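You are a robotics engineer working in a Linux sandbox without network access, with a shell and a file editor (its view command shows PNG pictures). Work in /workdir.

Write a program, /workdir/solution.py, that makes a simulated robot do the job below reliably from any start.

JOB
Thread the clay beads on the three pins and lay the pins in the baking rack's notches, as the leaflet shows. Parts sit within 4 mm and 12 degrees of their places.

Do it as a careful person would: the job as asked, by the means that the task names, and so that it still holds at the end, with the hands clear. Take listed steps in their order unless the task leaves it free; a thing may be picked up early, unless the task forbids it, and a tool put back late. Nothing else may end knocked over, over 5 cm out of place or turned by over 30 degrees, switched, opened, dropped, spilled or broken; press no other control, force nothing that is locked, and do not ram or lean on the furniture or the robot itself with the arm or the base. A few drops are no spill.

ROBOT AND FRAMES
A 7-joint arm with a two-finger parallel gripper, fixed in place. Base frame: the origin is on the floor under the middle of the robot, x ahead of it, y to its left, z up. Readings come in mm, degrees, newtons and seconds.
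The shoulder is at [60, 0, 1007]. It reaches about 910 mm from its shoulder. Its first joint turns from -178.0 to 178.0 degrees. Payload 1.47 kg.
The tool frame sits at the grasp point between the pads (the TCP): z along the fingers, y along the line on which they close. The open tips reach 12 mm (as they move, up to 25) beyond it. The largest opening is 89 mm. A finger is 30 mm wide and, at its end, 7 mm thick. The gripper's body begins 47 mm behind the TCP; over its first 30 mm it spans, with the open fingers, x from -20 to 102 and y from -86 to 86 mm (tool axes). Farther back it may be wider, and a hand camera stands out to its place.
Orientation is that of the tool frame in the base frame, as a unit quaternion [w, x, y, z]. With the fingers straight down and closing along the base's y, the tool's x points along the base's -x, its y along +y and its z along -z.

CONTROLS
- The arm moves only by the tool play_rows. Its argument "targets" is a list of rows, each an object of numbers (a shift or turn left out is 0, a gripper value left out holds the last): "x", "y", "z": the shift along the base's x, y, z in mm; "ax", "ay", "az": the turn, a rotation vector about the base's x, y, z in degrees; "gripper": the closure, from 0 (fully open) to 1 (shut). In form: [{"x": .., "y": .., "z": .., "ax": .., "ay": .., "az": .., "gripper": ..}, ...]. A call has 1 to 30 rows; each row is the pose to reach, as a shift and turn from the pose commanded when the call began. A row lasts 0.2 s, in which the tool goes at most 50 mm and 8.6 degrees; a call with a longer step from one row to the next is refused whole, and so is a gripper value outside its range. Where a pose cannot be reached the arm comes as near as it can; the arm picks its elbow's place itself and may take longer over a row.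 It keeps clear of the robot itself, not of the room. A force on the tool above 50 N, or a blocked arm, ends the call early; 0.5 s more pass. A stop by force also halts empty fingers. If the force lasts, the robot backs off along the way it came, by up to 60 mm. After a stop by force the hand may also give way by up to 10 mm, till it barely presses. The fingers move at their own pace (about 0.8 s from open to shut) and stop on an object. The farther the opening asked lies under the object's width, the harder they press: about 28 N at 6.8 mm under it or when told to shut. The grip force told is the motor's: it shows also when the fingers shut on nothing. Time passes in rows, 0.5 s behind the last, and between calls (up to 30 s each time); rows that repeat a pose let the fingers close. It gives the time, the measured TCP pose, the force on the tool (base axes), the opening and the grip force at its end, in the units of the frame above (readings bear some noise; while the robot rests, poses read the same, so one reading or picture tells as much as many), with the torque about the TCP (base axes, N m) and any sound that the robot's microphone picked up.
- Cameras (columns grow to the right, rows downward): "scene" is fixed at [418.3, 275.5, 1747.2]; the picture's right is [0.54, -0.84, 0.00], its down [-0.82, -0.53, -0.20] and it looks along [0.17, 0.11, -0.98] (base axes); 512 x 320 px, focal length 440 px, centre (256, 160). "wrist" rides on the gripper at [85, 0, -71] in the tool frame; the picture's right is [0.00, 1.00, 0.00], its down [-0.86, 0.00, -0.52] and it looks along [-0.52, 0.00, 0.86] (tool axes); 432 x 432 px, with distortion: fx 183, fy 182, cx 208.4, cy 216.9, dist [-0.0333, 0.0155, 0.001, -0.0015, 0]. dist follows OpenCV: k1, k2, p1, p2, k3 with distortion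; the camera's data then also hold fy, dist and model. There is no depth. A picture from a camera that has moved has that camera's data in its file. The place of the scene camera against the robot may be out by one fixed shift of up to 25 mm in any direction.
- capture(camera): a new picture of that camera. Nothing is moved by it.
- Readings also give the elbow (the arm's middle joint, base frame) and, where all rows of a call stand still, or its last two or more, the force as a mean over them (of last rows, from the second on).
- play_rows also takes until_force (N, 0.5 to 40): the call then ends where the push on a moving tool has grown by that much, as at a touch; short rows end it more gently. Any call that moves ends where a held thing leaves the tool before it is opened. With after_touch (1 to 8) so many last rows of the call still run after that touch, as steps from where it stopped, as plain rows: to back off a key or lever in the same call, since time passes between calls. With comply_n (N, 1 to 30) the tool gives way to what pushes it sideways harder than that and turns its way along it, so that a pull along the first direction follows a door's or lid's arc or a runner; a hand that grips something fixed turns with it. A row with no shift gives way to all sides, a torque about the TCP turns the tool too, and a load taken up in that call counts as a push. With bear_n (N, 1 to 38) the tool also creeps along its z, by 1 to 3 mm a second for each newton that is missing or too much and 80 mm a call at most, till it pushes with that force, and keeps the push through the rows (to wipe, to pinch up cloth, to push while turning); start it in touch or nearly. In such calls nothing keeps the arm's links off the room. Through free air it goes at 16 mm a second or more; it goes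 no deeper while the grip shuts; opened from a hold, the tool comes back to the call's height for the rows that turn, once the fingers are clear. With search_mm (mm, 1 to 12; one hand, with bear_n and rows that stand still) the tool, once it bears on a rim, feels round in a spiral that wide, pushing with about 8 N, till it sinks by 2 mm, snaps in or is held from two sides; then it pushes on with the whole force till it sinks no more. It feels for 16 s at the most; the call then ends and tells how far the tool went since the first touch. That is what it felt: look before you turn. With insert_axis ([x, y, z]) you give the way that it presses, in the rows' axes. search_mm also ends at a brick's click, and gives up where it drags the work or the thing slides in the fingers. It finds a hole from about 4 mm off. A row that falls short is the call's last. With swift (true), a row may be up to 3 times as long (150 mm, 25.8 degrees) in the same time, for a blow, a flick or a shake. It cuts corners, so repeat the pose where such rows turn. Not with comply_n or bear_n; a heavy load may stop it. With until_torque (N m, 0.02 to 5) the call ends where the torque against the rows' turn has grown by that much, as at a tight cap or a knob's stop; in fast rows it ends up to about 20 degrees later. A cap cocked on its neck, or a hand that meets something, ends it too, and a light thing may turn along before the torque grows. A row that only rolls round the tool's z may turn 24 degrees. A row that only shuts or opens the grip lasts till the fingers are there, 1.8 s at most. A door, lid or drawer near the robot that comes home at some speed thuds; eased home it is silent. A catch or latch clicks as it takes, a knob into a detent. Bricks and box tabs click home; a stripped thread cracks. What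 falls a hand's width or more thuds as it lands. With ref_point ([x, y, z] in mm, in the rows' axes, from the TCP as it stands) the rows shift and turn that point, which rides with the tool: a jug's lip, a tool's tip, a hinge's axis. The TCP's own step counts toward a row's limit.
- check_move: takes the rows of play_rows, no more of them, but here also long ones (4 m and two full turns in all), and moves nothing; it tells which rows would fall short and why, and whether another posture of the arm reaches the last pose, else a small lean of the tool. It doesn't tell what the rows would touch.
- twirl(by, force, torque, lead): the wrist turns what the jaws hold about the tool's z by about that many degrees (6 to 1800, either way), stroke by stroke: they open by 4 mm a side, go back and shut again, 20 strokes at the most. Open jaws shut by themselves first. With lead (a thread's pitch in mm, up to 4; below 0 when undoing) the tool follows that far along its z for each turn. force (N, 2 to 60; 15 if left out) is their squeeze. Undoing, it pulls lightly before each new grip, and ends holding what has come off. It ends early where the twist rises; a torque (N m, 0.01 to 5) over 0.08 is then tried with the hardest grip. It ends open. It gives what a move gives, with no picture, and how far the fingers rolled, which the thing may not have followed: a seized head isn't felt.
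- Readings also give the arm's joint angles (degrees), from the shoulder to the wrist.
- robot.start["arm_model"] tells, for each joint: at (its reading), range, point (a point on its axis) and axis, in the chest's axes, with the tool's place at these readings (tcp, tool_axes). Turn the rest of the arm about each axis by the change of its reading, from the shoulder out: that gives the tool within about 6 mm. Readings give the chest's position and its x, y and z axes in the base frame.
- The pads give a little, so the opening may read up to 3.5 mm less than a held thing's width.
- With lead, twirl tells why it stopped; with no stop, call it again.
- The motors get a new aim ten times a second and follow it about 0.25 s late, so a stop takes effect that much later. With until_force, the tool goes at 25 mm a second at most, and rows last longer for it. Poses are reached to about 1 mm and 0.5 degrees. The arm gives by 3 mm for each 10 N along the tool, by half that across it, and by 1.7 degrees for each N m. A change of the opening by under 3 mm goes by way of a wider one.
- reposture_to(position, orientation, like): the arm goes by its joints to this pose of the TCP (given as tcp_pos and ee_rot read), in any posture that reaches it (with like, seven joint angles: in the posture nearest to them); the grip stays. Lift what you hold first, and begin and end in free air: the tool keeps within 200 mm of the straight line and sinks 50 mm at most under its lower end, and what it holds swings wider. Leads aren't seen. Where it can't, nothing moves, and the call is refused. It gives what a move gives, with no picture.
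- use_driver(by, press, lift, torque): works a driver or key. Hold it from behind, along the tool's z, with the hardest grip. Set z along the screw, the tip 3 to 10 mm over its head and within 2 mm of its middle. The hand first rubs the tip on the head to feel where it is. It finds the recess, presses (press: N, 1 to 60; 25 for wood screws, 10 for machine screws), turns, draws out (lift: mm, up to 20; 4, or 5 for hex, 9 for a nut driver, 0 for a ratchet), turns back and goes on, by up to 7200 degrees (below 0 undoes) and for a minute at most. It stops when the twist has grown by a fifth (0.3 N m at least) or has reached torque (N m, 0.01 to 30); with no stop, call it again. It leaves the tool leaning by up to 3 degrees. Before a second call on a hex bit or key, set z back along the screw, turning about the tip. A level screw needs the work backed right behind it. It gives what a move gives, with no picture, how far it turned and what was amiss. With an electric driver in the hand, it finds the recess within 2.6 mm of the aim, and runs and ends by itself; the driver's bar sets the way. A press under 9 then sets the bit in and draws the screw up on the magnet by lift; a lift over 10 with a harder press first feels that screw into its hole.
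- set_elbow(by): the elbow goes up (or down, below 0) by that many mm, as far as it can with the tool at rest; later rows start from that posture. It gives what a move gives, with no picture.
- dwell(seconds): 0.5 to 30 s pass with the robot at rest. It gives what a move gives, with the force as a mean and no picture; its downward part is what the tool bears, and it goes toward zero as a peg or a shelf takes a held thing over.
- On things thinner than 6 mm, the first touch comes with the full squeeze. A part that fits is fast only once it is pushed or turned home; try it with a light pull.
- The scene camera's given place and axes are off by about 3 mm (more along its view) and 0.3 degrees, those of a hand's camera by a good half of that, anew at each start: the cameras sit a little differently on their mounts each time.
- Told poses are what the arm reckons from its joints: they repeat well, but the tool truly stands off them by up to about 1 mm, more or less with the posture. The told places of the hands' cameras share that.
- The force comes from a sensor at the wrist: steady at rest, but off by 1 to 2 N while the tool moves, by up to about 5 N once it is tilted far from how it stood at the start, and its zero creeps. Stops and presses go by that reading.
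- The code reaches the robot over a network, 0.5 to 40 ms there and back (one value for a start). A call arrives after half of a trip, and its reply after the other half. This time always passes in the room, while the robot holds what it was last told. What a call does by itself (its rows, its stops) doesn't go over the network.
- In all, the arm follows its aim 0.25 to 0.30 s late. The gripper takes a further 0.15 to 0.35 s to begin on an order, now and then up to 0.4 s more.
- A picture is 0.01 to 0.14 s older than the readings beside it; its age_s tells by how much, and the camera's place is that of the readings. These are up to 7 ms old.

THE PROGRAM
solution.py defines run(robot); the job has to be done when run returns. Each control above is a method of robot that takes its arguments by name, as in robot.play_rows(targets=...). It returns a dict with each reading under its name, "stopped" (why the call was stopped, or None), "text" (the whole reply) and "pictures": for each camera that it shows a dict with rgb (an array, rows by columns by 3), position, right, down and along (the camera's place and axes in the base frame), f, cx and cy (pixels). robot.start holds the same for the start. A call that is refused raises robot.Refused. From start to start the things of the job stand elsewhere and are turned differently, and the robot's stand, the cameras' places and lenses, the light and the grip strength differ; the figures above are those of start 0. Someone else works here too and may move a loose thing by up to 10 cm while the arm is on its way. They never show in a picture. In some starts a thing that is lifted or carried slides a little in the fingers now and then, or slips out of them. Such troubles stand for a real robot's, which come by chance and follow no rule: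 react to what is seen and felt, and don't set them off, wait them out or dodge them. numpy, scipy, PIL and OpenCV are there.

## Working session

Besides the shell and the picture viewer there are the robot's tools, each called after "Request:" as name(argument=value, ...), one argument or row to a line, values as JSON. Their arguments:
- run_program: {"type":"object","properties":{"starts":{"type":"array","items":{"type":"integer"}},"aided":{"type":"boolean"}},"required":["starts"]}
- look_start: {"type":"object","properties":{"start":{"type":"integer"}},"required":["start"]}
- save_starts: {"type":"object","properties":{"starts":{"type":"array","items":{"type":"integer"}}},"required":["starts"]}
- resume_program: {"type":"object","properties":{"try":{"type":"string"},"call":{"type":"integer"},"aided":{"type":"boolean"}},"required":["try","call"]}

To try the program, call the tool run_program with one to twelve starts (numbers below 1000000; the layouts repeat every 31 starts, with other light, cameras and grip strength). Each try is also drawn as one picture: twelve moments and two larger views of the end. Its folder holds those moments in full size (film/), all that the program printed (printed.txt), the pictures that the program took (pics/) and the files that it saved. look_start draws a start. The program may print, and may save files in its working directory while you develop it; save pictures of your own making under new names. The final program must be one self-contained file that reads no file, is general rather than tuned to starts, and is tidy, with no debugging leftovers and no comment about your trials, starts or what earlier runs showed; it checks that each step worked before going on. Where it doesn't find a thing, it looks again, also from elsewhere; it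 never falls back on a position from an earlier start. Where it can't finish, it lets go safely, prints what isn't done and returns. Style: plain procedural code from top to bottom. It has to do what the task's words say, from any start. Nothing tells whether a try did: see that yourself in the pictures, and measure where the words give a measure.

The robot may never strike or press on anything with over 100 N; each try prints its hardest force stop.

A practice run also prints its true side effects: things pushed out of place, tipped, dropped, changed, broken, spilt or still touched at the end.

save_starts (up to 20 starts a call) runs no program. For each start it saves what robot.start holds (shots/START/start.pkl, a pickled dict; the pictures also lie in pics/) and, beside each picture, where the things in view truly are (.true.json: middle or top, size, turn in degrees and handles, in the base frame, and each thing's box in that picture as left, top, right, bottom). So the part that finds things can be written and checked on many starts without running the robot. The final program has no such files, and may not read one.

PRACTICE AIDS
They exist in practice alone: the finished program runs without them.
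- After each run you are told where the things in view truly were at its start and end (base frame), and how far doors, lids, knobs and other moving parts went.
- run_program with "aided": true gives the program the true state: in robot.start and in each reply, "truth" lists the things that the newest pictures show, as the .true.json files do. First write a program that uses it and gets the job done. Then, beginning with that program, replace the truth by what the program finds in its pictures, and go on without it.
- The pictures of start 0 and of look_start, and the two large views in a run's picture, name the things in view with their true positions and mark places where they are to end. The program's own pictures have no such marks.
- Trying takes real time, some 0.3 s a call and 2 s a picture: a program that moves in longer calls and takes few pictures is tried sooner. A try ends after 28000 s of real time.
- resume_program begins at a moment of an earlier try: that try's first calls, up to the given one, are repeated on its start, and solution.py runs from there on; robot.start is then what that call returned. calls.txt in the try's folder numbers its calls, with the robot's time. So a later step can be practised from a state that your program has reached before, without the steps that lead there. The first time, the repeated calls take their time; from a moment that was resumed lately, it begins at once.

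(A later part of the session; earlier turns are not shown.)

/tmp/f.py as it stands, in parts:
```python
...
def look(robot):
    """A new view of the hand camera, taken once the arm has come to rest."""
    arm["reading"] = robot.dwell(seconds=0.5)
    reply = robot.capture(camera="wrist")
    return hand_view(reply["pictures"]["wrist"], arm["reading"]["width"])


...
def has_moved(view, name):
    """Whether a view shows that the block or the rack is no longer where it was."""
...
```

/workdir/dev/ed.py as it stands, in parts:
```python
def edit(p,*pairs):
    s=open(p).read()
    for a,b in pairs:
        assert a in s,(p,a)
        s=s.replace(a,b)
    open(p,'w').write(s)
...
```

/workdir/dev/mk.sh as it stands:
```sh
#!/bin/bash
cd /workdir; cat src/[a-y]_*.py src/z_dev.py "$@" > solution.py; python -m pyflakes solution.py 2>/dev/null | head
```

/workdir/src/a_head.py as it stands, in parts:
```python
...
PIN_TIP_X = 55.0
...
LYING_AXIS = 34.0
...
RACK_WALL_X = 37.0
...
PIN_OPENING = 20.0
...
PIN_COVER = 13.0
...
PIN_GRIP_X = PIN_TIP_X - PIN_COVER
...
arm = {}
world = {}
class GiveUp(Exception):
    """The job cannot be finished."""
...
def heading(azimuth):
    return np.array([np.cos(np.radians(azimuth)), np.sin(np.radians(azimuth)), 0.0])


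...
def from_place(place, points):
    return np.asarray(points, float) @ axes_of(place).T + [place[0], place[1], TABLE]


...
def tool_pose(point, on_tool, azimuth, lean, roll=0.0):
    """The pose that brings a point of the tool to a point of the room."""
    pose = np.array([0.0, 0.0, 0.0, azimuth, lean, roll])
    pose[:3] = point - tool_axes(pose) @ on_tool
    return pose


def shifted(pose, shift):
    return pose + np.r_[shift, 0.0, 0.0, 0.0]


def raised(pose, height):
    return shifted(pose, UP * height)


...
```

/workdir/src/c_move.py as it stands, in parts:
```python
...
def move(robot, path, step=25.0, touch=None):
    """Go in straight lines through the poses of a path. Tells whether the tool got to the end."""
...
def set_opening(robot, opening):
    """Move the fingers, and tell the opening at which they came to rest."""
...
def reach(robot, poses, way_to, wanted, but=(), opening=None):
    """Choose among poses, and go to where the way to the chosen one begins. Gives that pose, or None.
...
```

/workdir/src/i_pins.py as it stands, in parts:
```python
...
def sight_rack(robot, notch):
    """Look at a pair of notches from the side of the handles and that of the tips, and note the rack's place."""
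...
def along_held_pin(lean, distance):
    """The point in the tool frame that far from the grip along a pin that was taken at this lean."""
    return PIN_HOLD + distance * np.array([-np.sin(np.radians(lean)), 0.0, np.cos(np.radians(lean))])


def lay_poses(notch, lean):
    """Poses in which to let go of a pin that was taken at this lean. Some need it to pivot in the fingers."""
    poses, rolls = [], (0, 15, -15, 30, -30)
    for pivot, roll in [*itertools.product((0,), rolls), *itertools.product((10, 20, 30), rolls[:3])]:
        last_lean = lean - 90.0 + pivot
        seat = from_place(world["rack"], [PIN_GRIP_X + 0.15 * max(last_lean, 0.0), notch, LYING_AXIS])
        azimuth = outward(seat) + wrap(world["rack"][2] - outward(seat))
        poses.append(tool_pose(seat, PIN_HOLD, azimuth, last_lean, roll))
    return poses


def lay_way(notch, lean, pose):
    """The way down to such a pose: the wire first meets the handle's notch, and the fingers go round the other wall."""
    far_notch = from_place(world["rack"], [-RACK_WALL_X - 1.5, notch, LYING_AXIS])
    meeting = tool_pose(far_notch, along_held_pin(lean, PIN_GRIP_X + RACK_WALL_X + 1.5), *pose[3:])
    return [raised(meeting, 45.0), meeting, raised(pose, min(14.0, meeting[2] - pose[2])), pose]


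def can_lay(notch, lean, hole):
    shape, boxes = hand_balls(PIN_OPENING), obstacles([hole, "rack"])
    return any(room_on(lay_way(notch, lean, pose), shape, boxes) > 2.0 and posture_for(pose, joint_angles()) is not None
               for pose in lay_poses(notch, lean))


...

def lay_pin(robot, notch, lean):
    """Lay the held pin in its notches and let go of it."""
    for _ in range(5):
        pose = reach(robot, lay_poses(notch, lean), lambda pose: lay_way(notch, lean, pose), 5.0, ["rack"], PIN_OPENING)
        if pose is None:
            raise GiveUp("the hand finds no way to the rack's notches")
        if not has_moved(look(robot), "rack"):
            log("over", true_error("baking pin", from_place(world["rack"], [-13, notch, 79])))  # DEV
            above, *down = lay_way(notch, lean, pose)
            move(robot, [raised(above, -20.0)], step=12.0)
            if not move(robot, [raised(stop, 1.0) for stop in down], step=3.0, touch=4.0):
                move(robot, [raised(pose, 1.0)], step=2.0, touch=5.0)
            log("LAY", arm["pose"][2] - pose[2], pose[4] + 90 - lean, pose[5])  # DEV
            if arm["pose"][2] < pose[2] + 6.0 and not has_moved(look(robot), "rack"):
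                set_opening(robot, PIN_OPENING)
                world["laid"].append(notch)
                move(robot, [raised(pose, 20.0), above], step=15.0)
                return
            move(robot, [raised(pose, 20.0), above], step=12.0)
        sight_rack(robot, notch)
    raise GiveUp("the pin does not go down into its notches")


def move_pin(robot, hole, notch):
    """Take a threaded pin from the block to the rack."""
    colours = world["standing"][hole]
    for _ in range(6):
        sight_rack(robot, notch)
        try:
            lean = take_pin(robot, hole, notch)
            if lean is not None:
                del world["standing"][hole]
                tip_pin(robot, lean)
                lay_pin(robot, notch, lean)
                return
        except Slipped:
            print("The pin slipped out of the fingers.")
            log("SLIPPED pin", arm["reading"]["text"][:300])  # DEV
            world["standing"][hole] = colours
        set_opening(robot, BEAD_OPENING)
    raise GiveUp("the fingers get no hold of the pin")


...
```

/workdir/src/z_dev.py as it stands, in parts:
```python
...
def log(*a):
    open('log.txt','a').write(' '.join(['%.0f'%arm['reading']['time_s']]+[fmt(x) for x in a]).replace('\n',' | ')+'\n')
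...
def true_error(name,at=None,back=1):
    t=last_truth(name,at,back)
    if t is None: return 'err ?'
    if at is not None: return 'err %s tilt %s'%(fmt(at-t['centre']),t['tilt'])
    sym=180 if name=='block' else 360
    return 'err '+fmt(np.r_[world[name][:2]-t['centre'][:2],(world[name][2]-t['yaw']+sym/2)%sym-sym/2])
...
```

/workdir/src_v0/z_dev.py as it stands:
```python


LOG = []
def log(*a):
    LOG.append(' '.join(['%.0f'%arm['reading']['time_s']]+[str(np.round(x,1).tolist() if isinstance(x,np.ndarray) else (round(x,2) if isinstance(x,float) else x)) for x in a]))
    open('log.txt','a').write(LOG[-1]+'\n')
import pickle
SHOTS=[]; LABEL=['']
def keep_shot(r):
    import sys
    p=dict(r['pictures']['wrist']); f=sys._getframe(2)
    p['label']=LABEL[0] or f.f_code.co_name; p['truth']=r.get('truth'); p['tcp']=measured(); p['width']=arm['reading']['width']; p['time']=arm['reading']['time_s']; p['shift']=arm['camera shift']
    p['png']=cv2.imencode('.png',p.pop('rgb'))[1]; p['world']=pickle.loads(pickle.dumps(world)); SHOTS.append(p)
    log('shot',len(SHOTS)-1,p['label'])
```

```bash
cd /workdir; cat src/a_head.py; cat src/b_clear.py
```

```text
"""Thread nine clay beads on three pins and lay the pins in the baking rack, as the leaflet shows.

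Lengths are in mm, angles in degrees. A tool pose is [x, y, z, azimuth, lean, roll]: the fingers
lean from straight down toward the azimuth, the hand camera rides on the side that the azimuth
points to, and the roll turns all that about the azimuth's line. A thing on the table has a
place [x, y, yaw].
"""
import itertools

import cv2
import numpy as np
from scipy.spatial.transform import Rotation

UP = np.array([0.0, 0.0, 1.0])
TABLE = 740.0
SHOULDER = np.array([60.0, 0.0, 1007.0])
FULL_OPENING = 88.7
FINGER_TIP = 25.0
FINGER_HALF_WIDTH = 15.0
CAMERA_ON_TOOL = np.array([85.0, 0.0, -71.4])
CAMERA_AXES = np.array([[0.0, 1.0, 0.0], [-0.856, 0.0, -0.517], [-0.517, 0.0, 0.856]])
WIDE_BERTH = 22.0
USUAL_SWING = 190.0
WIDE_SWING = 360.0

# A finger as the hand camera sees it: its outline, and clean edges as (start, end, way out).
FINGER_OUTLINE = [(15, 0, 0), (15, 6.5, 0), (13, 11, -15), (13, 11, -37), (17, 14, -43), (17, 14, -49),
                  (13, 27, -57), (13, 70, -68), (-15, 0, -70), (-15, 0, 0)]
FINGER_EDGES = [((15, 2, -2), (15, 5, -2), (0, 0, 1.0)), ((10, 0.85, -2), (-12, 0.85, -2), (0, -0.8, 0)),
                ((-15, 0.85, -4), (-15, 0.85, -30), (0, -0.8, 0)), ((13, 9.5, -18), (13, 9.5, -35), (0, 0.6, 0))]

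# The leaflet's steps in their order: the y of a pair of notches, and the beads from the handle on.
# The rack's x runs from the handles to the tips, its y from the FRONT label back.
LEAFLET = [(50.0, ("orange", "purple", "white")),
           (0.0, ("blue", "yellow", "green")),
           (-50.0, ("red", "white", "red"))]
BEAD_COLOURS = sorted({colour for _, colours in LEAFLET for colour in colours})
PIN_TIP_X = 55.0
HANDLE_XS = (-81.0, -46.0)
BEAD_XS = np.array([-19.5, 2.5, 24.5])
TOLERANCE = 4.0

# The parts. Heights are over the table.
WIRE_RADIUS = 1.75
STANDING_TIP = 146.0
STANDING_COLLAR = 59.0
LYING_AXIS = 34.0
HOLE_YS = (-50.0, 0.0, 50.0)
BEAD_LENGTH = 20.0
MAT_HALF = np.array([155.0, 250.0])
BLOCK_HALF = np.array([30.0, 75.0])
BLOCK_TOP = 28.0
RACK_HALF = np.array([50.0, 85.0])
LABEL_HALF = np.array([30.0, 5.5])
LABEL_Y = -76.0
RACK_FLOOR = 6.0
RACK_WALL_X = 37.0
LEAFLET_HALF_WIDTH = 210.0
LEAFLET_LEAN = 30.0

# The grips. A pin is held by the end of its wire, at a point of the fingers' edge.
BEAD_OPENING = 38.0
PIN_OPENING = 20.0
RACK_OPENING = 30.0
PIN_HOLD = np.array([-FINGER_HALF_WIDTH, 0.0, 17.0])
PIN_COVER = 13.0
PIN_SHIFT = 1.0
PIN_GRIP_X = PIN_TIP_X - PIN_COVER

# Colours as (hue, spread of the hue, saturation). White goes by its brightness.
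TINTS = {"red": (3, 13, 0.5), "orange": (25, 10, 0.6), "yellow": (45, 11, 0.55), "green": (118, 30, 0.33),
         "blue": (219, 20, 0.5), "purple": (266, 22, 0.38), "wood": (31, 14, 0.4)}

# What the program knows: the arm's state and the things on the table.
arm = {}
world = {}


class GiveUp(Exception):
    """The job cannot be finished."""


class Slipped(GiveUp):
    """The fingers have lost what they held."""


# ---------------------------------------------------------------- geometry

def wrap(angle):
    return (angle + 180.0) % 360.0 - 180.0


def heading(azimuth):
    return np.array([np.cos(np.radians(azimuth)), np.sin(np.radians(azimuth)), 0.0])


def azimuth_of(vector):
    return float(np.degrees(np.arctan2(vector[1], vector[0])))


def outward(point):
    """The azimuth from the shoulder to a point."""
    return azimuth_of(np.asarray(point)[:2] - SHOULDER[:2])


def axes_of(place):
    return np.column_stack([heading(place[2]), heading(place[2] + 90.0), UP])


def from_place(place, points):
    return np.asarray(points, float) @ axes_of(place).T + [place[0], place[1], TABLE]


def to_place(place, points):
    return (np.asarray(points, float) - [place[0], place[1], TABLE]) @ axes_of(place)


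def tool_axes(pose):
    turn = Rotation.from_euler("ZXY", [pose[3], pose[5], -pose[4]], degrees=True)
    return turn.as_matrix() * [1.0, -1.0, -1.0]


def tool_pose(point, on_tool, azimuth, lean, roll=0.0):
    """The pose that brings a point of the tool to a point of the room."""
    pose = np.array([0.0, 0.0, 0.0, azimuth, lean, roll])
    pose[:3] = point - tool_axes(pose) @ on_tool
    return pose


def shifted(pose, shift):
    return pose + np.r_[shift, 0.0, 0.0, 0.0]


def raised(pose, height):
    return shifted(pose, UP * height)


def steps_between(start, goal, step, turn):
    """Poses from start (left out) to goal, at most step and turn apart."""
    change = goal - start
    count = int(max(1, np.ceil(np.linalg.norm(change[:3]) / step),
                    np.ceil((np.linalg.norm(change[3:5]) + abs(change[5])) / turn)))
    return [start + change * (k + 1) / count for k in range(count)]


def steps_along(path, step, turn):
    return [pose for a, b in zip(path, path[1:]) for pose in steps_between(a, b, step, turn)]


# ---------------------------------------------------------------- room to move

def balls(start, end, radius, count):
    return [(*point, radius) for point in np.linspace(start, end, count)]


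def hand_balls(opening, load=()):
    """The fingers, the hand, its camera, the wrist and a load as balls in the tool frame."""
    half = opening / 2.0
    hand = []
    for side, x in itertools.product((-1, 1), (-11.5, -4.0, 4.0, 11.5)):
        hand += balls((x, side * (half + 3.5), 21.5), (x, side * (half + 5.0), 0.0), 4.0, 4)
    for side, x in itertools.product((-1, 1), (-8.0, 8.0)):
        hand += balls((x, side * (half + 8), -8), (x, side * (half + 12), -35), 10.0, 3)
        hand += balls((x, side * (half + 22), -45), (x, side * (52 + half / 2), -75), 11.0, 3)
    hand += balls((0, -38, -66), (0, 38, -66), 22.0, 5)
    hand += balls((0, -28, -95), (0, 28, -95), 30.0, 3)
    hand += balls((0, -18, -130), (0, 18, -130), 38.0, 2)
    hand += balls((-38, 0, -108), (-38, 0, -135), 23.0, 2)
    hand += balls((45, 0, -122), (75, 0, -98), 12.0, 3) + [(93.0, 0.0, -82.0, 24.0)]
    hand += balls((0, 0, -165), (0, 0, -250), 42.0, 3)
    hand += [(*(76.0 * heading(a) - 247.0 * UP), 46.0) for a in range(0, 360, 45)]
    return np.array([*hand, *load])


def box(place, low, high, tilt=0.0):
    """A box, given by two corners in a place's frame, tilted about that frame's y."""
    axes = axes_of(place) @ Rotation.from_euler("y", tilt, degrees=True).as_matrix()
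    low, high = np.array(low, float), np.array(high, float)
    return from_place(place, [0, 0, 0]) + axes @ (low + high) / 2.0, axes, (high - low) / 2.0


def room_boxes():
    """Boxes for the walls, the leaflet and the other kit on the table."""
    mat = world["mat"]
    return [box(mat, (-2000, -900, -800), (2000, -348, 2000)),
            box(mat, (370, -900, -800), (900, 2000, 2000)),
            box(world["leaflet"], (-3, -LEAFLET_HALF_WIDTH - 4, -20), (200, 900, 315), tilt=LEAFLET_LEAN),
            box(mat, (-150, 325, 0), (150, 800, 42))]


def rack_boxes(rack):
    boxes = [box(rack, (*-RACK_HALF, 0), (*RACK_HALF, RACK_FLOOR)), box(rack, (-40, -75, 0), (40, 75, 46))]
    return boxes + [box(rack, (-82, y - 6, 28), (57, y + 6, 40)) for y in world["laid"]]


def block_boxes(block, but=()):
    boxes = [box(block, (*-BLOCK_HALF, 0), (*BLOCK_HALF, BLOCK_TOP))]
    for y, beads in world["standing"].items():
        if y not in but:
            top = STANDING_COLLAR + BEAD_LENGTH * len(beads)
            boxes += [box(block, (-2, y - 2, 0), (2, y + 2, STANDING_TIP)), box(block, (-8, y - 8, 0), (8, y + 8, top))]
    return boxes


def obstacles(but=()):
    """Boxes round all that the hand must not touch, but for the things named."""
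    if "block" not in world or "rack" not in world:
        return room_boxes() + [box(world["mat"], (-400, -350, 0), (200, 350, STANDING_TIP))]
    boxes = room_boxes() + block_boxes(world["block"], but) + ([] if "rack" in but else rack_boxes(world["rack"]))
    for bead in world["beads"]:
        if not any(bead is other for other in but):
            boxes.append(box([*bead["centre"][:2], 0.0], (-9, -9, 0), (9, 9, BEAD_LENGTH)))
    return boxes


def gaps(positions, axes, shape, boxes):
    """For each place of the tool, the least gap between a shape of balls and the boxes or the table."""
    points = np.einsum("kij,bj->kbi", axes, shape[:, :3]) + positions[:, None]
    radii = shape[:, 3]
    gap = (points[..., 2] - TABLE - radii)[:, radii > 10.5].min(1)
    for middle, box_axes, half in boxes:
        outside = np.abs((points - middle) @ box_axes) - half
        distance = np.linalg.norm(np.maximum(outside, 0.0), axis=-1) + np.minimum(outside.max(-1), 0)
        gap = np.minimum(gap, (distance - radii).min(1))
    return gap


def clearance(poses, shape, boxes):
    axes = np.array([tool_axes(pose) for pose in poses])
    return gaps(np.array(poses)[:, :3], axes, shape, boxes).min()


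def spare_reach(pose):
    """How much farther the arm could stretch at this pose."""
    along = tool_axes(pose)[:, 2]
    back = pose[:3] - 247.0 * along - SHOULDER
    depth = back @ along
    return 649.0 - np.hypot(depth, np.linalg.norm(back - depth * along) - 76.0)


def roomy(options, room, wanted):
    """The options with the room wanted, in their order, then the tighter ones, the best first."""
    tight = []
    for option in options:
        gap = room(option)
        if gap >= wanted:
            yield option
        elif gap > 0.0:
            tight.append((gap, option))
    for _, option in sorted(tight, key=lambda entry: -entry[0]):
        yield option
```

```bash
cd /workdir; cat > /tmp/s.py <<'E'
import glob,re,collections,numpy as np
rows=[]
for f in sorted(glob.glob('runs/0[234]*/log.txt')):
    r=f.split('/')[1]
    if int(r[:3])<26: continue
    L=open(f).read().split('\n')
    for i,l in enumerate(L):
        if ' LAY ' in l:
            j=i
            while j>0 and ' over ' not in L[j]: j-=1
            seg=L[j:i]
            stops=[]
            pose=None
            for s in seg:
                m=re.search(r'(SHORT|at) \[([^\]]*)\] \[([^\]]*)\]',s)
                if m:
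                    pose=eval(m.group(2)); 
                    if m.group(1)=='SHORT': stops.append(eval(m.group(3))[2])
            laid=next((x for x in L[i:i+40] if ' laid ' in x),'')
            t=re.search(r'true \[([^\]]*)\]',laid)
            rows.append((r,pose[4],pose[5],float(l.split()[3]),stops,L[j].split('over')[1],t.group(1) if t and float(l.split()[2])<6 else ''))
print(len(rows))
c=collections.defaultdict(list)
for r in rows: c[(round(r[1]),r[3])].append(r)
for k in sorted(c):
    v=c[k]; sh=[float(r[6]) for r in v if r[6] and ',' not in r[6]]
    print(k,len(v),'with stops',sum(bool(r[4]) for r in v),'shift',np.round(np.percentile(sh,[0,10,50,90,100]),1) if sh else '')
for r in rows:
    if r[4]: print(r)
E
python3 /tmp/s.py
```

```text
62
(-15, 0.0) 56 with stops 18 shift [-1.8 -0.3  0.7  1.9  2.5]
(15, 30.0) 6 with stops 0 shift [1. 1. 1. 1. 1.]
('036_start38', -15.0, 0.0, 0.0, [17.0], ' err [-0.8, 0.5, -1.0] tilt 90', '-0.1')
('036_start38', -15.0, 0.0, 0.0, [17.6, 16.5], ' err [0.2, 0.6, 1.0] tilt 89', '')
('036_start38', -15.0, 0.0, 0.0, [17.8, 17.4], ' err [0.2, 0.7, 1.0] tilt 89', '')
('036_start38', -15.0, 0.0, 0.0, [16.7], ' err [0.2, -0.3, 2.0] tilt 89', '0.0')
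('036_start38', -15.0, 0.0, 0.0, [17.7, 16.8], ' err [-0.3, 0.3, 0.0] tilt 90', '')
('036_start41', -15.0, 15.0, 0.0, [17.3], ' err [1.0, -0.3, 0.0] tilt 89', '1.6')
('036_start43', -15.0, 15.0, 0.0, [16.8, 16.6], ' err [0.1, -0.2, -1.0] tilt 90', '')
('036_start43', -15.0, 15.0, 0.0, [17.1, 16.7], ' err [-0.2, 0.9, -1.0] tilt 90', '')
('036_start47', -15.0, 0.0, 0.0, [17.6], ' err [-1.4, -0.6, 1.0] tilt 89', '-0.0')
('040_start224', -15.0, 0.0, 0.0, [17.5, 5.5], ' err [1.5, -0.7, 7.0] tilt 83', '')
('040_start224', -15.0, 0.0, 0.0, [18.2, 16.5], ' err [0.8, -0.2, 3.0] tilt 87', '')
('040_start224', -15.0, 0.0, 0.0, [17.4], ' err [0.7, -1.2, 7.0] tilt 83', '0.9')
('040_start224', -15.0, 0.0, 0.0, [16.6], ' err [0.3, -0.9, 1.0] tilt 88', '0.0')
('040_start224', -15.0, 0.0, 0.0, [18.1, 16.8], ' err [1.0, -0.2, 5.0] tilt 84', '')
('040_start224', -15.0, -0.0, 0.0, [18.2, 17.9], ' err [1.2, -0.1, 6.0] tilt 84', '')
('040_start224', -15.0, 0.0, 0.0, [18.1, 16.6], ' err [1.0, -1.1, 9.0] tilt 81', '')
('040_start224', -15.0, 0.0, 0.0, [18.0, 17.7], ' err [1.2, -0.0, 8.0] tilt 82', '')
('040_start224', -15.0, 0.0, 0.0, [18.1, 17.1], ' err [2.1, -0.0, 9.0] tilt 81', '')
```

```bash
cd /workdir; cat dev/ed.py; cat > /tmp/e.py <<'E'
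p='/workdir/src/i_pins.py'
s=open(p).read()
old=s[s.index('def lay_way('):s.index('def can_lay(')]
new='''def lay_way(notch, lean, pose, spare=LAY_SPARES[0]):
    """The way down to such a pose: the wire first meets the handle's notch, and the fingers go round the other wall.

    It runs so much farther from that wall, and closes in only at its end.
    """
    far_notch = from_place(world["rack"], [-RACK_WALL_X - 1.5, notch, LYING_AXIS])
    meeting = tool_pose(far_notch, along_held_pin(lean, PIN_GRIP_X + RACK_WALL_X + 1.5), *pose[3:])
    down = [raised(meeting, 45.0), meeting, raised(pose, min(20.0, meeting[2] - pose[2])), pose]
    return [shifted(stop, spare * heading(world["rack"][2])) for stop in down] + [pose]


'''
s=s.replace(old,new)
old=s[s.index('def lay_pin('):s.index('def move_pin(')]
new='''def lay_pin(robot, notch, lean):
    """Lay the held pin in its notches and let go of it."""
    for spare in LAY_SPARES:
        pose = reach(robot, lay_poses(notch, lean), lambda pose: lay_way(notch, lean, pose, spare), 5.0,
                     but=["rack"], opening=PIN_OPENING)
        if pose is None:
            raise GiveUp("the hand finds no way to the rack's notches")
        if not has_moved(look(robot), "rack"):
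            log("over", true_error("baking pin", from_place(world["rack"], [-13 + spare, notch, 79])))  # DEV
            above, *down, seat = [raised(stop, 1.0) for stop in lay_way(notch, lean, pose, spare)]
            move(robot, [raised(above, -20.0)], step=12.0)
            if not move(robot, down, step=3.0, touch=4.0):
                move(robot, down[-1:], step=2.0, touch=5.0)
            log("LAY", arm["pose"][2] - pose[2], pose[4] + 90 - lean, pose[5])  # DEV
            seated = arm["pose"][2] < seat[2] + 5.0 and not has_moved(look(robot), "rack")
            if seated:
                move(robot, [seat], step=1.0, touch=4.0)
                set_opening(robot, PIN_OPENING)
                world["laid"].append(notch)
            move(robot, [raised(down[-1], 20.0), above], step=12.0)
            if seated:
                return
        sight_rack(robot, notch)
    raise GiveUp("the pin does not go down into its notches")


'''
s=s.replace(old,new)
open(p,'w').write(s)
p='/workdir/src/a_head.py'
s=open(p).read()
s=s.replace('''PIN_GRIP_X = PIN_TIP_X - PIN_COVER
''','''PIN_GRIP_X = PIN_TIP_X - PIN_COVER
LAY_SPARES = (2.0, 2.0, 3.5, 5.0, 3.5, 0.5)
''')
open(p,'w').write(s)
E
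python3 /tmp/e.py; dev/mk.sh; cat dev/sum.sh; cat dev/chk.py
```

```text
def edit(p,*pairs):
    s=open(p).read()
    for a,b in pairs:
        assert a in s,(p,a)
        s=s.replace(a,b)
    open(p,'w').write(s)
def cut(p,start,end,new=''):
    s=open(p).read(); i=s.index(start); j=s.index(end,i+1) if end else len(s)
    open(p,'w').write(s[:i]+new+s[j:])
#!/bin/bash
# short story of runs: dev/sum.sh 017 [width]
for d in /workdir/runs/$1*; do echo "== $(basename $d) t=$(tail -1 $d/log.txt | cut -d' ' -f1) settle $(grep -c ' settle ' $d/log.txt) refused $(grep -c REFUSED $d/log.txt) noroute $(grep -c 'no route' $d/log.txt) shots $(grep -c ' shot ' $d/log.txt) slides $(grep -c SLIDE $d/log.txt)"; grep -E "JUDGE|DROP|BUMPED|MOVED|FOUND|NOT THR|EARLY|NO REACH|MISSED|SLIPPED|GONE|SEARCH|STAND|PUT DOWN|CRASH|SHORT.*\] [0-9.]+ $" $d/log.txt | cut -c1-${2:-170} | head -${3:-14}; done
"""stdin lines: start rackx racky yaw, then x y z of the 12 parts in printed order (pin r w r pin b y g pin o p w)."""
import sys,numpy as np
names='pin red white red pin blue yellow green pin orange purple white'.split()
for line in sys.stdin:
    v=list(map(float,line.split()))
    if not v: continue
    P=np.array(v[4:]).reshape(12,3)-[v[1],v[2],740]; a=np.radians(v[3]); P=P@np.array([[np.cos(a),-np.sin(a),0],[np.sin(a),np.cos(a),0],[0,0,1]])
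    worst=0
    for y,cols in ((50,('orange','purple','white')),(0,('blue','yellow','green')),(-50,('red','white','red'))):
        for n,g in [('pin',(-13,y,34))]+[(c,(x,y,33)) for c,x in zip(cols,(-19.5,2.5,24.5))]:
            worst=max(worst,min(np.linalg.norm(p-g) for m,p in zip(names,P) if m==n))
    print(int(v[0]),'OK' if worst<4 else 'BAD',round(worst,1))
```

```bash
cd /workdir; cat > /tmp/e.py <<'E'
import sys; sys.path.insert(0,'dev')
from ed import *
p='/workdir/src/i_pins.py'
edit(p,('''def lay_poses(notch, lean):''','''def wall_shift(last_lean):
    """How much farther out fingers have to stay that lean over the rack's wall."""
    return 0.15 * max(last_lean, 0.0)


def lay_poses(notch, lean):'''),
('[PIN_GRIP_X + 0.15 * max(last_lean, 0.0), notch','[PIN_GRIP_X + wall_shift(last_lean), notch'),
('min(20.0, meeting[2]','min(14.0, meeting[2]'),
('''    return [shifted(stop, spare * heading(world["rack"][2])) for stop in down] + [pose]''',
'''    out = (spare - wall_shift(pose[4])) * heading(world["rack"][2])
    return [shifted(stop, out) for stop in down] + [pose]'''),
('It runs so much farther from that wall, and closes in only at its end.','The fingers keep that much spare room from the wall, and close in only at the end.'))
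E
python3 /tmp/e.py; dev/mk.sh; sed -n 25,62p src/i_pins.py
```

```text
def wall_shift(last_lean):
    """How much farther out fingers have to stay that lean over the rack's wall."""
    return 0.15 * max(last_lean, 0.0)


def lay_poses(notch, lean):
    """Poses in which to let go of a pin that was taken at this lean. Some need it to pivot in the fingers."""
    poses, rolls = [], (0, 15, -15, 30, -30)
    for pivot, roll in [*itertools.product((0,), rolls), *itertools.product((10, 20, 30), rolls[:3])]:
        last_lean = lean - 90.0 + pivot
        seat = from_place(world["rack"], [PIN_GRIP_X + wall_shift(last_lean), notch, LYING_AXIS])
        azimuth = outward(seat) + wrap(world["rack"][2] - outward(seat))
        poses.append(tool_pose(seat, PIN_HOLD, azimuth, last_lean, roll))
    return poses


def lay_way(notch, lean, pose, spare=LAY_SPARES[0]):
    """The way down to such a pose: the wire first meets the handle's notch, and the fingers go round the other wall.

    The fingers keep that much spare room from the wall, and close in only at the end.
    """
    far_notch = from_place(world["rack"], [-RACK_WALL_X - 1.5, notch, LYING_AXIS])
    meeting = tool_pose(far_notch, along_held_pin(lean, PIN_GRIP_X + RACK_WALL_X + 1.5), *pose[3:])
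    down = [raised(meeting, 45.0), meeting, raised(pose, min(14.0, meeting[2] - pose[2])), pose]
    out = (spare - wall_shift(pose[4])) * heading(world["rack"][2])
    return [shifted(stop, out) for stop in down] + [pose]


def can_lay(notch, lean, hole):
    shape, boxes = hand_balls(PIN_OPENING), obstacles([hole, "rack"])
    return any(room_on(lay_way(notch, lean, pose), shape, boxes) > 2.0 and posture_for(pose, joint_angles()) is not None
               for pose in lay_poses(notch, lean))


def take_pin(robot, hole, notch):
    """Draw a pin out of the block by the end of its wire. Gives the lean of the hand that holds it, or None."""
```

Request:
run_program(
  starts=[224,38,43,41,47,4,15,22],
  aided=true,
)

```text
start 224: the program ran to its end; ended at 581 s after 431 calls; force stops 0; side effects: none; picture: runs/041_start224/film.png
truly, at the start (base frame, mm): steel baking rack middle [581.0, -122.0, 763.0], turned -179.0 degrees; baking pin middle [564.0, 58.0, 818.0], turned -96.0 degrees; red clay bead middle [394.0, -242.0, 750.0], turned -105.0 degrees; white clay bead middle [669.0, -282.0, 750.0], turned -77.0 degrees; red clay bead middle [433.0, -162.0, 750.0], turned 39.0 degrees; baking pin middle [614.0, 53.0, 818.0], turned -96.0 degrees; blue clay bead middle [680.0, -58.0, 750.0], turned 54.0 degrees; yellow clay bead middle [664.0, -351.0, 750.0], turned 110.0 degrees; green clay bead middle [533.0, -289.0, 750.0], turned 176.0 degrees; baking pin middle [664.0, 48.0, 818.0], turned -96.0 degrees; orange clay bead middle [605.0, -432.0, 750.0], turned -49.0 degrees; purple clay bead middle [607.0, -274.0, 750.0], turned -25.0 degrees; white clay bead middle [693.0, -124.0, 750.0], turned -134.0 degrees; dark green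 clay log middle [541.0, 259.0, 760.0], turned -110.0 degrees; drilled pin block middle [614.0, 53.0, 754.0], turned -96.0 degrees; medium red clay log middle [625.0, 208.0, 760.0], turned 40.0 degrees
truly, at the end (base frame, mm): steel baking rack middle [582.0, -122.0, 763.0], turned -180.0 degrees; baking pin middle [594.0, -172.0, 774.0], turned 90.0 degrees; red clay bead middle [602.0, -72.0, 773.0], turned 90.0 degrees; white clay bead middle [559.0, -172.0, 773.0], turned 90.0 degrees; red clay bead middle [558.0, -72.0, 773.0], turned -90.0 degrees; baking pin middle [594.0, -122.0, 774.0], turned 90.0 degrees; blue clay bead middle [603.0, -121.0, 773.0], turned -90.0 degrees; yellow clay bead middle [578.0, -122.0, 773.0], turned -90.0 degrees; green clay bead middle [558.0, -122.0, 773.0], turned -90.0 degrees; baking pin middle [593.0, -72.0, 774.0], turned 90.0 degrees; orange clay bead middle [603.0, -172.0, 773.0], turned 90.0 degrees; purple clay bead middle [579.0, -172.0, 773.0], turned 90.0 degrees; white clay bead middle [578.0, -72.0, 773.0], turned 90.0 degrees; drilled pin block middle [614.0, 53.0, 754.0], turned -96.0 degrees; bead leaflet middle [867.0, -178.0, 873.0], turned -90.0 degrees
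Done: the pin with orange, purple, white in its notches
Done: the pin with blue, yellow, green in its notches
Done: the pin with red, white, red in its notches

start 38: the program ran to its end; ended at 598 s after 444 calls; force stops 0; side effects: none; picture: runs/041_start38/film.png
truly, at the start (base frame, mm): steel baking rack middle [581.0, -122.0, 763.0], turned -179.0 degrees; baking pin middle [564.0, 58.0, 818.0], turned -96.0 degrees; red clay bead middle [394.0, -242.0, 750.0], turned -105.0 degrees; white clay bead middle [669.0, -282.0, 750.0], turned -77.0 degrees; red clay bead middle [433.0, -162.0, 750.0], turned 39.0 degrees; baking pin middle [614.0, 53.0, 818.0], turned -96.0 degrees; blue clay bead middle [680.0, -58.0, 750.0], turned 54.0 degrees; yellow clay bead middle [664.0, -351.0, 750.0], turned 110.0 degrees; green clay bead middle [533.0, -289.0, 750.0], turned 176.0 degrees; baking pin middle [664.0, 48.0, 818.0], turned -96.0 degrees; orange clay bead middle [605.0, -432.0, 750.0], turned -49.0 degrees; purple clay bead middle [607.0, -274.0, 750.0], turned -25.0 degrees; white clay bead middle [693.0, -124.0, 750.0], turned -134.0 degrees; dark green clay log middle [541.0, 259.0, 760.0], turned -110.0 degrees; small red clay log middle [512.0, 358.0, 760.0], turned -35.0 degrees; curved blue clay log middle [626.0, 286.0, 760.0], turned -165.0 degrees
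truly, at the end (base frame, mm): steel baking rack middle [582.0, -122.0, 763.0], turned -179.0 degrees; baking pin middle [595.0, -172.0, 774.0], turned 90.0 degrees; red clay bead middle [602.0, -72.0, 773.0], turned 90.0 degrees; white clay bead middle [559.0, -172.0, 773.0], turned 90.0 degrees; red clay bead middle [558.0, -72.0, 773.0], turned -90.0 degrees; baking pin middle [593.0, -121.0, 774.0], turned 90.0 degrees; blue clay bead middle [602.0, -121.0, 773.0], turned -90.0 degrees; yellow clay bead middle [578.0, -121.0, 773.0], turned -90.0 degrees; green clay bead middle [558.0, -121.0, 773.0], turned -90.0 degrees; baking pin middle [593.0, -72.0, 774.0], turned 90.0 degrees; orange clay bead middle [604.0, -172.0, 773.0], turned 90.0 degrees; purple clay bead middle [580.0, -172.0, 773.0], turned 90.0 degrees; white clay bead middle [578.0, -72.0, 773.0], turned 90.0 degrees; drilled pin block middle [614.0, 53.0, 754.0], turned -96.0 degrees; bead leaflet middle [867.0, -178.0, 873.0], turned -90.0 degrees
Done: the pin with orange, purple, white in its notches
Done: the pin with blue, yellow, green in its notches
Done: the pin with red, white, red in its notches

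start 43: the program ran to its end; ended at 575 s after 435 calls; force stops 0; side effects: none; picture: runs/041_start43/film.png
truly, at the start (base frame, mm): steel baking rack middle [494.0, -123.0, 763.0], turned 165.0 degrees; baking pin middle [667.0, -104.0, 818.0], turned -89.0 degrees; red clay bead middle [611.0, -201.0, 750.0], turned -106.0 degrees; white clay bead middle [631.0, -271.0, 750.0], turned 180.0 degrees; red clay bead middle [735.0, -362.0, 750.0], turned -89.0 degrees; baking pin middle [717.0, -103.0, 818.0], turned -89.0 degrees; blue clay bead middle [527.0, -414.0, 750.0], turned 102.0 degrees; yellow clay bead middle [774.0, -213.0, 750.0], turned 175.0 degrees; green clay bead middle [618.0, -405.0, 750.0], turned -123.0 degrees; baking pin middle [767.0, -102.0, 818.0], turned -89.0 degrees; orange clay bead middle [475.0, -470.0, 750.0], turned 0.0 degrees; purple clay bead middle [438.0, -298.0, 750.0], turned 113.0 degrees; white clay bead middle [538.0, -536.0, 750.0], turned 174.0 degrees
truly, at the end (base frame, mm): steel baking rack middle [495.0, -123.0, 763.0], turned 164.0 degrees; baking pin middle [494.0, -175.0, 774.0], turned 74.0 degrees; red clay bead middle [529.0, -81.0, 773.0], turned 74.0 degrees; white clay bead middle [459.0, -165.0, 773.0], turned -106.0 degrees; red clay bead middle [486.0, -69.0, 773.0], turned 74.0 degrees; baking pin middle [508.0, -127.0, 774.0], turned 74.0 degrees; blue clay bead middle [514.0, -129.0, 773.0], turned -106.0 degrees; yellow clay bead middle [492.0, -123.0, 773.0], turned -106.0 degrees; green clay bead middle [472.0, -117.0, 773.0], turned 74.0 degrees; baking pin middle [520.0, -79.0, 774.0], turned 74.0 degrees; orange clay bead middle [502.0, -177.0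, 773.0], turned -106.0 degrees; purple clay bead middle [478.0, -171.0, 773.0], turned -106.0 degrees; white clay bead middle [505.0, -75.0, 773.0], turned -106.0 degrees; drilled pin block middle [717.0, -104.0, 754.0], turned -89.0 degrees; medium red clay log middle [675.0, 108.0, 760.0], turned 40.0 degrees
Done: the pin with orange, purple, white in its notches
Done: the pin with blue, yellow, green in its notches
Done: the pin with red, white, red in its notches

start 41: the program ran to its end; ended at 604 s after 431 calls; force stops 0; side effects: none; picture: runs/041_start41/film.png
truly, at the start (base frame, mm): steel baking rack middle [433.0, -82.0, 763.0], turned 144.0 degrees; baking pin middle [572.0, 85.0, 818.0], turned -76.0 degrees; red clay bead middle [626.0, -9.0, 750.0], turned 84.0 degrees; white clay bead middle [553.0, -189.0, 750.0], turned -119.0 degrees; red clay bead middle [668.0, -59.0, 750.0], turned -92.0 degrees; baking pin middle [621.0, 97.0, 818.0], turned -76.0 degrees; blue clay bead middle [598.0, -92.0, 750.0], turned 87.0 degrees; yellow clay bead middle [627.0, -276.0, 750.0], turned 113.0 degrees; green clay bead middle [676.0, -246.0, 750.0], turned -80.0 degrees; baking pin middle [669.0, 109.0, 818.0], turned -76.0 degrees; orange clay bead middle [739.0, -215.0, 750.0], turned -77.0 degrees; purple clay bead middle [692.0, -14.0, 750.0], turned 27.0 degrees; white clay bead middle [591.0, -332.0, 750.0], turned -90.0 degrees; drilled pin block middle [621.0, 97.0, 754.0], turned -76.0 degrees; medium red clay log middle [625.0, 258.0, 760.0], turned 40.0 degrees
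truly, at the end (base frame, mm): steel baking rack middle [434.0, -82.0, 763.0], turned 144.0 degrees; baking pin middle [414.0, -129.0, 774.0], turned 54.0 degrees; red clay bead middle [444.0, -28.0, 773.0], turned -126.0 degrees; white clay bead middle [385.0, -108.0, 773.0], turned 54.0 degrees; red clay bead middle [479.0, -54.0, 773.0], turned 53.0 degrees; baking pin middle [443.0, -89.0, 774.0], turned 54.0 degrees; blue clay bead middle [450.0, -94.0, 773.0], turned -126.0 degrees; yellow clay bead middle [430.0, -80.0, 773.0], turned -126.0 degrees; green clay bead middle [414.0, -68.0, 773.0], turned 54.0 degrees; baking pin middle [472.0, -49.0, 774.0], turned 53.0 degrees; orange clay bead middle [421.0, -134.0, 773.0], turned 54.0 degrees; purple clay bead middle [401.0, -120.0, 773.0], turned -126.0 degrees; white clay bead middle [460.0, -40.0, 773.0], turned 53.0 degrees; drilled pin block middle [621.0, 97.0, 754.0], turned -76.0 degrees; bead leaflet middle [876.0, -85.0, 873.0], turned -90.0 degrees
Done: the pin with orange, purple, white in its notches
Done: the pin with blue, yellow, green in its notches
Done: the pin with red, white, red in its notches

start 47: the program ran to its end; ended at 581 s after 427 calls; force stops 0; side effects: none; picture: runs/041_start47/film.png
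truly, at the start (base frame, mm): steel baking rack middle [674.0, -213.0, 763.0], turned -95.0 degrees; baking pin middle [628.0, -60.0, 818.0], turned -91.0 degrees; red clay bead middle [689.0, 23.0, 750.0], turned 80.0 degrees; white clay bead middle [594.0, -361.0, 750.0], turned -171.0 degrees; red clay bead middle [458.0, -161.0, 750.0], turned -107.0 degrees; baking pin middle [678.0, -61.0, 818.0], turned -91.0 degrees; blue clay bead middle [597.0, -318.0, 750.0], turned -159.0 degrees; yellow clay bead middle [553.0, -353.0, 750.0], turned 90.0 degrees; green clay bead middle [672.0, -313.0, 750.0], turned -35.0 degrees; baking pin middle [728.0, -62.0, 818.0], turned -91.0 degrees; orange clay bead middle [716.0, -359.0, 750.0], turned -98.0 degrees; purple clay bead middle [427.0, -291.0, 750.0], turned -94.0 degrees; white clay bead middle [501.0, -239.0, 750.0], turned -151.0 degrees; dark green clay log middle [541.0, 209.0, 760.0], turned -110.0 degrees; medium red clay log middle [625.0, 158.0, 760.0], turned 40.0 degrees; curved blue clay log middle [626.0, 236.0, 760.0], turned -165.0 degrees
truly, at the end (base frame, mm): steel baking rack middle [674.0, -212.0, 763.0], turned -96.0 degrees; baking pin middle [725.0, -205.0, 774.0], turned 174.0 degrees; red clay bead middle [626.0, -187.0, 773.0], turned -6.0 degrees; white clay bead middle [624.0, -211.0, 773.0], turned 174.0 degrees; red clay bead middle [622.0, -231.0, 773.0], turned 174.0 degrees; baking pin middle [675.0, -200.0, 774.0], turned 174.0 degrees; blue clay bead middle [675.0, -193.0, 773.0], turned 174.0 degrees; yellow clay bead middle [673.0, -216.0, 773.0], turned -6.0 degrees; green clay bead middle [671.0, -236.0, 773.0], turned 174.0 degrees; baking pin middle [625.0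, -196.0, 774.0], turned 174.0 degrees; orange clay bead middle [726.0, -196.0, 773.0], turned 174.0 degrees; purple clay bead middle [723.0, -221.0, 773.0], turned 174.0 degrees; white clay bead middle [721.0, -241.0, 773.0], turned 174.0 degrees; drilled pin block middle [678.0, -62.0, 754.0], turned -91.0 degrees; bead leaflet middle [876.0, -185.0, 873.0], turned -90.0 degrees; medium red clay log middle [625.0, 158.0, 760.0], turned 40.0 degrees
Done: the pin with orange, purple, white in its notches
Done: the pin with blue, yellow, green in its notches
Done: the pin with red, white, red in its notches

start 4: the program ran to its end; ended at 601 s after 447 calls; force stops 0; side effects: none; picture: runs/041_start4/film.png
truly, at the start (base frame, mm): steel baking rack middle [632.0, -218.0, 763.0], turned -21.0 degrees; baking pin middle [566.0, 9.0, 818.0], turned -93.0 degrees; red clay bead middle [593.0, -65.0, 750.0], turned 28.0 degrees; white clay bead middle [414.0, -131.0, 750.0], turned -133.0 degrees; red clay bead middle [679.0, -407.0, 750.0], turned 90.0 degrees; baking pin middle [616.0, 6.0, 818.0], turned -93.0 degrees; blue clay bead middle [477.0, -233.0, 750.0], turned 148.0 degrees; yellow clay bead middle [466.0, -99.0, 750.0], turned 144.0 degrees; green clay bead middle [744.0, -237.0, 750.0], turned 73.0 degrees; baking pin middle [666.0, 4.0, 818.0], turned -93.0 degrees; orange clay bead middle [613.0, -400.0, 750.0], turned 14.0 degrees; purple clay bead middle [558.0, -441.0, 750.0], turned 56.0 degrees; white clay bead middle [461.0, -432.0, 750.0], turned -142.0 degrees; drilled pin block middle [616.0, 6.0, 754.0], turned -93.0 degrees; dark green clay log middle [541.0, 209.0, 760.0], turned -110.0 degrees;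 medium red clay log middle [625.0, 158.0, 760.0], turned 40.0 degrees
truly, at the end (base frame, mm): steel baking rack middle [632.0, -218.0, 763.0], turned -21.0 degrees; baking pin middle [639.0, -167.0, 774.0], turned -111.0 degrees; red clay bead middle [637.0, -273.0, 773.0], turned -111.0 degrees; white clay bead middle [618.0, -266.0, 773.0], turned -111.0 degrees; red clay bead middle [594.0, -257.0, 773.0], turned 69.0 degrees; baking pin middle [622.0, -214.0, 774.0], turned -111.0 degrees; blue clay bead middle [614.0, -211.0, 773.0], turned 69.0 degrees; yellow clay bead middle [636.0, -219.0, 773.0], turned 69.0 degrees; green clay bead middle [655.0, -226.0, 773.0], turned 69.0 degrees; baking pin middle [603.0, -260.0, 774.0], turned -111.0 degrees; orange clay bead middle [631.0, -163.0, 773.0], turned 69.0 degrees; purple clay bead middle [654.0, -172.0, 773.0], turned 68.0 degrees; white clay bead middle [673.0, -180.0, 773.0], turned -111.0 degrees; drilled pin block middle [616.0, 7.0, 754.0], turned -93.0 degrees; bead leaflet middle [879.0, -210.0, 873.0], turned -90.0 degrees; medium red clay log middle [625.0, 158.0, 760.0], turned 40.0 degrees
Done: the pin with orange, purple, white in its notches
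Done: the pin with blue, yellow, green in its notches
Done: the pin with red, white, red in its notches

start 15: the program ran to its end; ended at 618 s after 455 calls; force stops 0; side effects: none; picture: runs/041_start15/film.png
truly, at the start (base frame, mm): steel baking rack middle [613.0, -174.0, 763.0], turned -3.0 degrees; baking pin middle [623.0, 49.0, 818.0], turned -109.0 degrees; red clay bead middle [726.0, -325.0, 750.0], turned -122.0 degrees; white clay bead middle [451.0, -181.0, 750.0], turned 177.0 degrees; red clay bead middle [630.0, -350.0, 750.0], turned -121.0 degrees; baking pin middle [670.0, 33.0, 818.0], turned -109.0 degrees; blue clay bead middle [503.0, -150.0, 750.0], turned 172.0 degrees; yellow clay bead middle [723.0, -127.0, 750.0], turned 23.0 degrees; green clay bead middle [708.0, -223.0, 750.0], turned 30.0 degrees; baking pin middle [717.0, 17.0, 818.0], turned -109.0 degrees; orange clay bead middle [739.0, -68.0, 750.0], turned 165.0 degrees; purple clay bead middle [443.0, -237.0, 750.0], turned -169.0 degrees; white clay bead middle [495.0, -280.0, 750.0], turned -91.0 degrees
truly, at the end (base frame, mm): steel baking rack middle [612.0, -174.0, 763.0], turned -3.0 degrees; baking pin middle [602.0, -124.0, 774.0], turned -93.0 degrees; red clay bead middle [590.0, -223.0, 773.0], turned -93.0 degrees; white clay bead middle [614.0, -224.0, 773.0], turned 88.0 degrees; red clay bead middle [634.0, -225.0, 773.0], turned -92.0 degrees; baking pin middle [601.0, -174.0, 774.0], turned -93.0 degrees; blue clay bead middle [592.0, -173.0, 773.0], turned 87.0 degrees; yellow clay bead middle [617.0, -174.0, 773.0], turned 87.0 degrees; green clay bead middle [637.0, -175.0, 773.0], turned 87.0 degrees; baking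 pin middle [599.0, -223.0, 774.0], turned -92.0 degrees; orange clay bead middle [595.0, -123.0, 773.0], turned 87.0 degrees; purple clay bead middle [619.0, -124.0, 773.0], turned -93.0 degrees; white clay bead middle [639.0, -125.0, 773.0], turned -93.0 degrees; drilled pin block middle [670.0, 33.0, 754.0], turned -109.0 degrees; bead leaflet middle [876.0, -135.0, 873.0], turned -90.0 degrees
Done: the pin with orange, purple, white in its notches
Done: the pin with blue, yellow, green in its notches
Done: the pin with red, white, red in its notches

start 22: the program ran to its end; ended at 552 s after 403 calls; force stops 0; side effects: none; picture: runs/041_start22/film.png
truly, at the start (base frame, mm): steel baking rack middle [599.0, -37.0, 763.0], turned 90.0 degrees; baking pin middle [572.0, 65.0, 818.0], turned -90.0 degrees; red clay bead middle [444.0, -96.0, 750.0], turned 115.0 degrees; white clay bead middle [622.0, -381.0, 750.0], turned 70.0 degrees; red clay bead middle [545.0, 126.0, 750.0], turned -131.0 degrees; baking pin middle [622.0, 65.0, 818.0], turned -90.0 degrees; blue clay bead middle [730.0, -342.0, 750.0], turned 133.0 degrees; yellow clay bead middle [634.0, -226.0, 750.0], turned -11.0 degrees; green clay bead middle [631.0, -331.0, 750.0], turned -146.0 degrees; baking pin middle [672.0, 65.0, 818.0], turned -90.0 degrees; orange clay bead middle [540.0, -215.0, 750.0], turned -145.0 degrees; purple clay bead middle [673.0, -224.0, 750.0], turned -91.0 degrees; white clay bead middle [638.0, -268.0, 750.0], turned 117.0 degrees; drilled pin block middle [622.0, 65.0, 754.0], turned -90.0 degrees
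truly, at the end (base frame, mm): steel baking rack middle [599.0, -37.0, 763.0], turned 90.0 degrees; baking pin middle [548.0, -49.0, 774.0], turned 0.0 degrees; red clay bead middle [649.0, -13.0, 773.0], turned 180.0 degrees; white clay bead middle [649.0, -33.0, 773.0], turned 180.0 degrees; red clay bead middle [649.0, -58.0, 773.0], turned 0.0 degrees; baking pin middle [599.0, -48.0, 774.0], turned 0.0 degrees; blue clay bead middle [599.0, -57.0, 773.0], turned 180.0 degrees; yellow clay bead middle [599.0, -34.0, 773.0], turned 0.0 degrees; green clay bead middle [599.0, -14.0, 773.0], turned 0.0 degrees; baking pin middle [649.0, -49.0, 774.0], turned 0.0 degrees; orange clay bead middle [549.0, -58.0, 773.0], turned -180.0 degrees; purple clay bead middle [549.0, -33.0, 773.0], turned -180.0 degrees; white clay bead middle [549.0, -13.0, 773.0], turned -180.0 degrees; drilled pin block middle [622.0, 65.0, 754.0], turned -90.0 degrees; bead leaflet middle [864.0, -35.0, 873.0], turned -90.0 degrees
Done: the pin with orange, purple, white in its notches
Done: the pin with blue, yellow, green in its notches
Done: the pin with red, white, red in its notches
```

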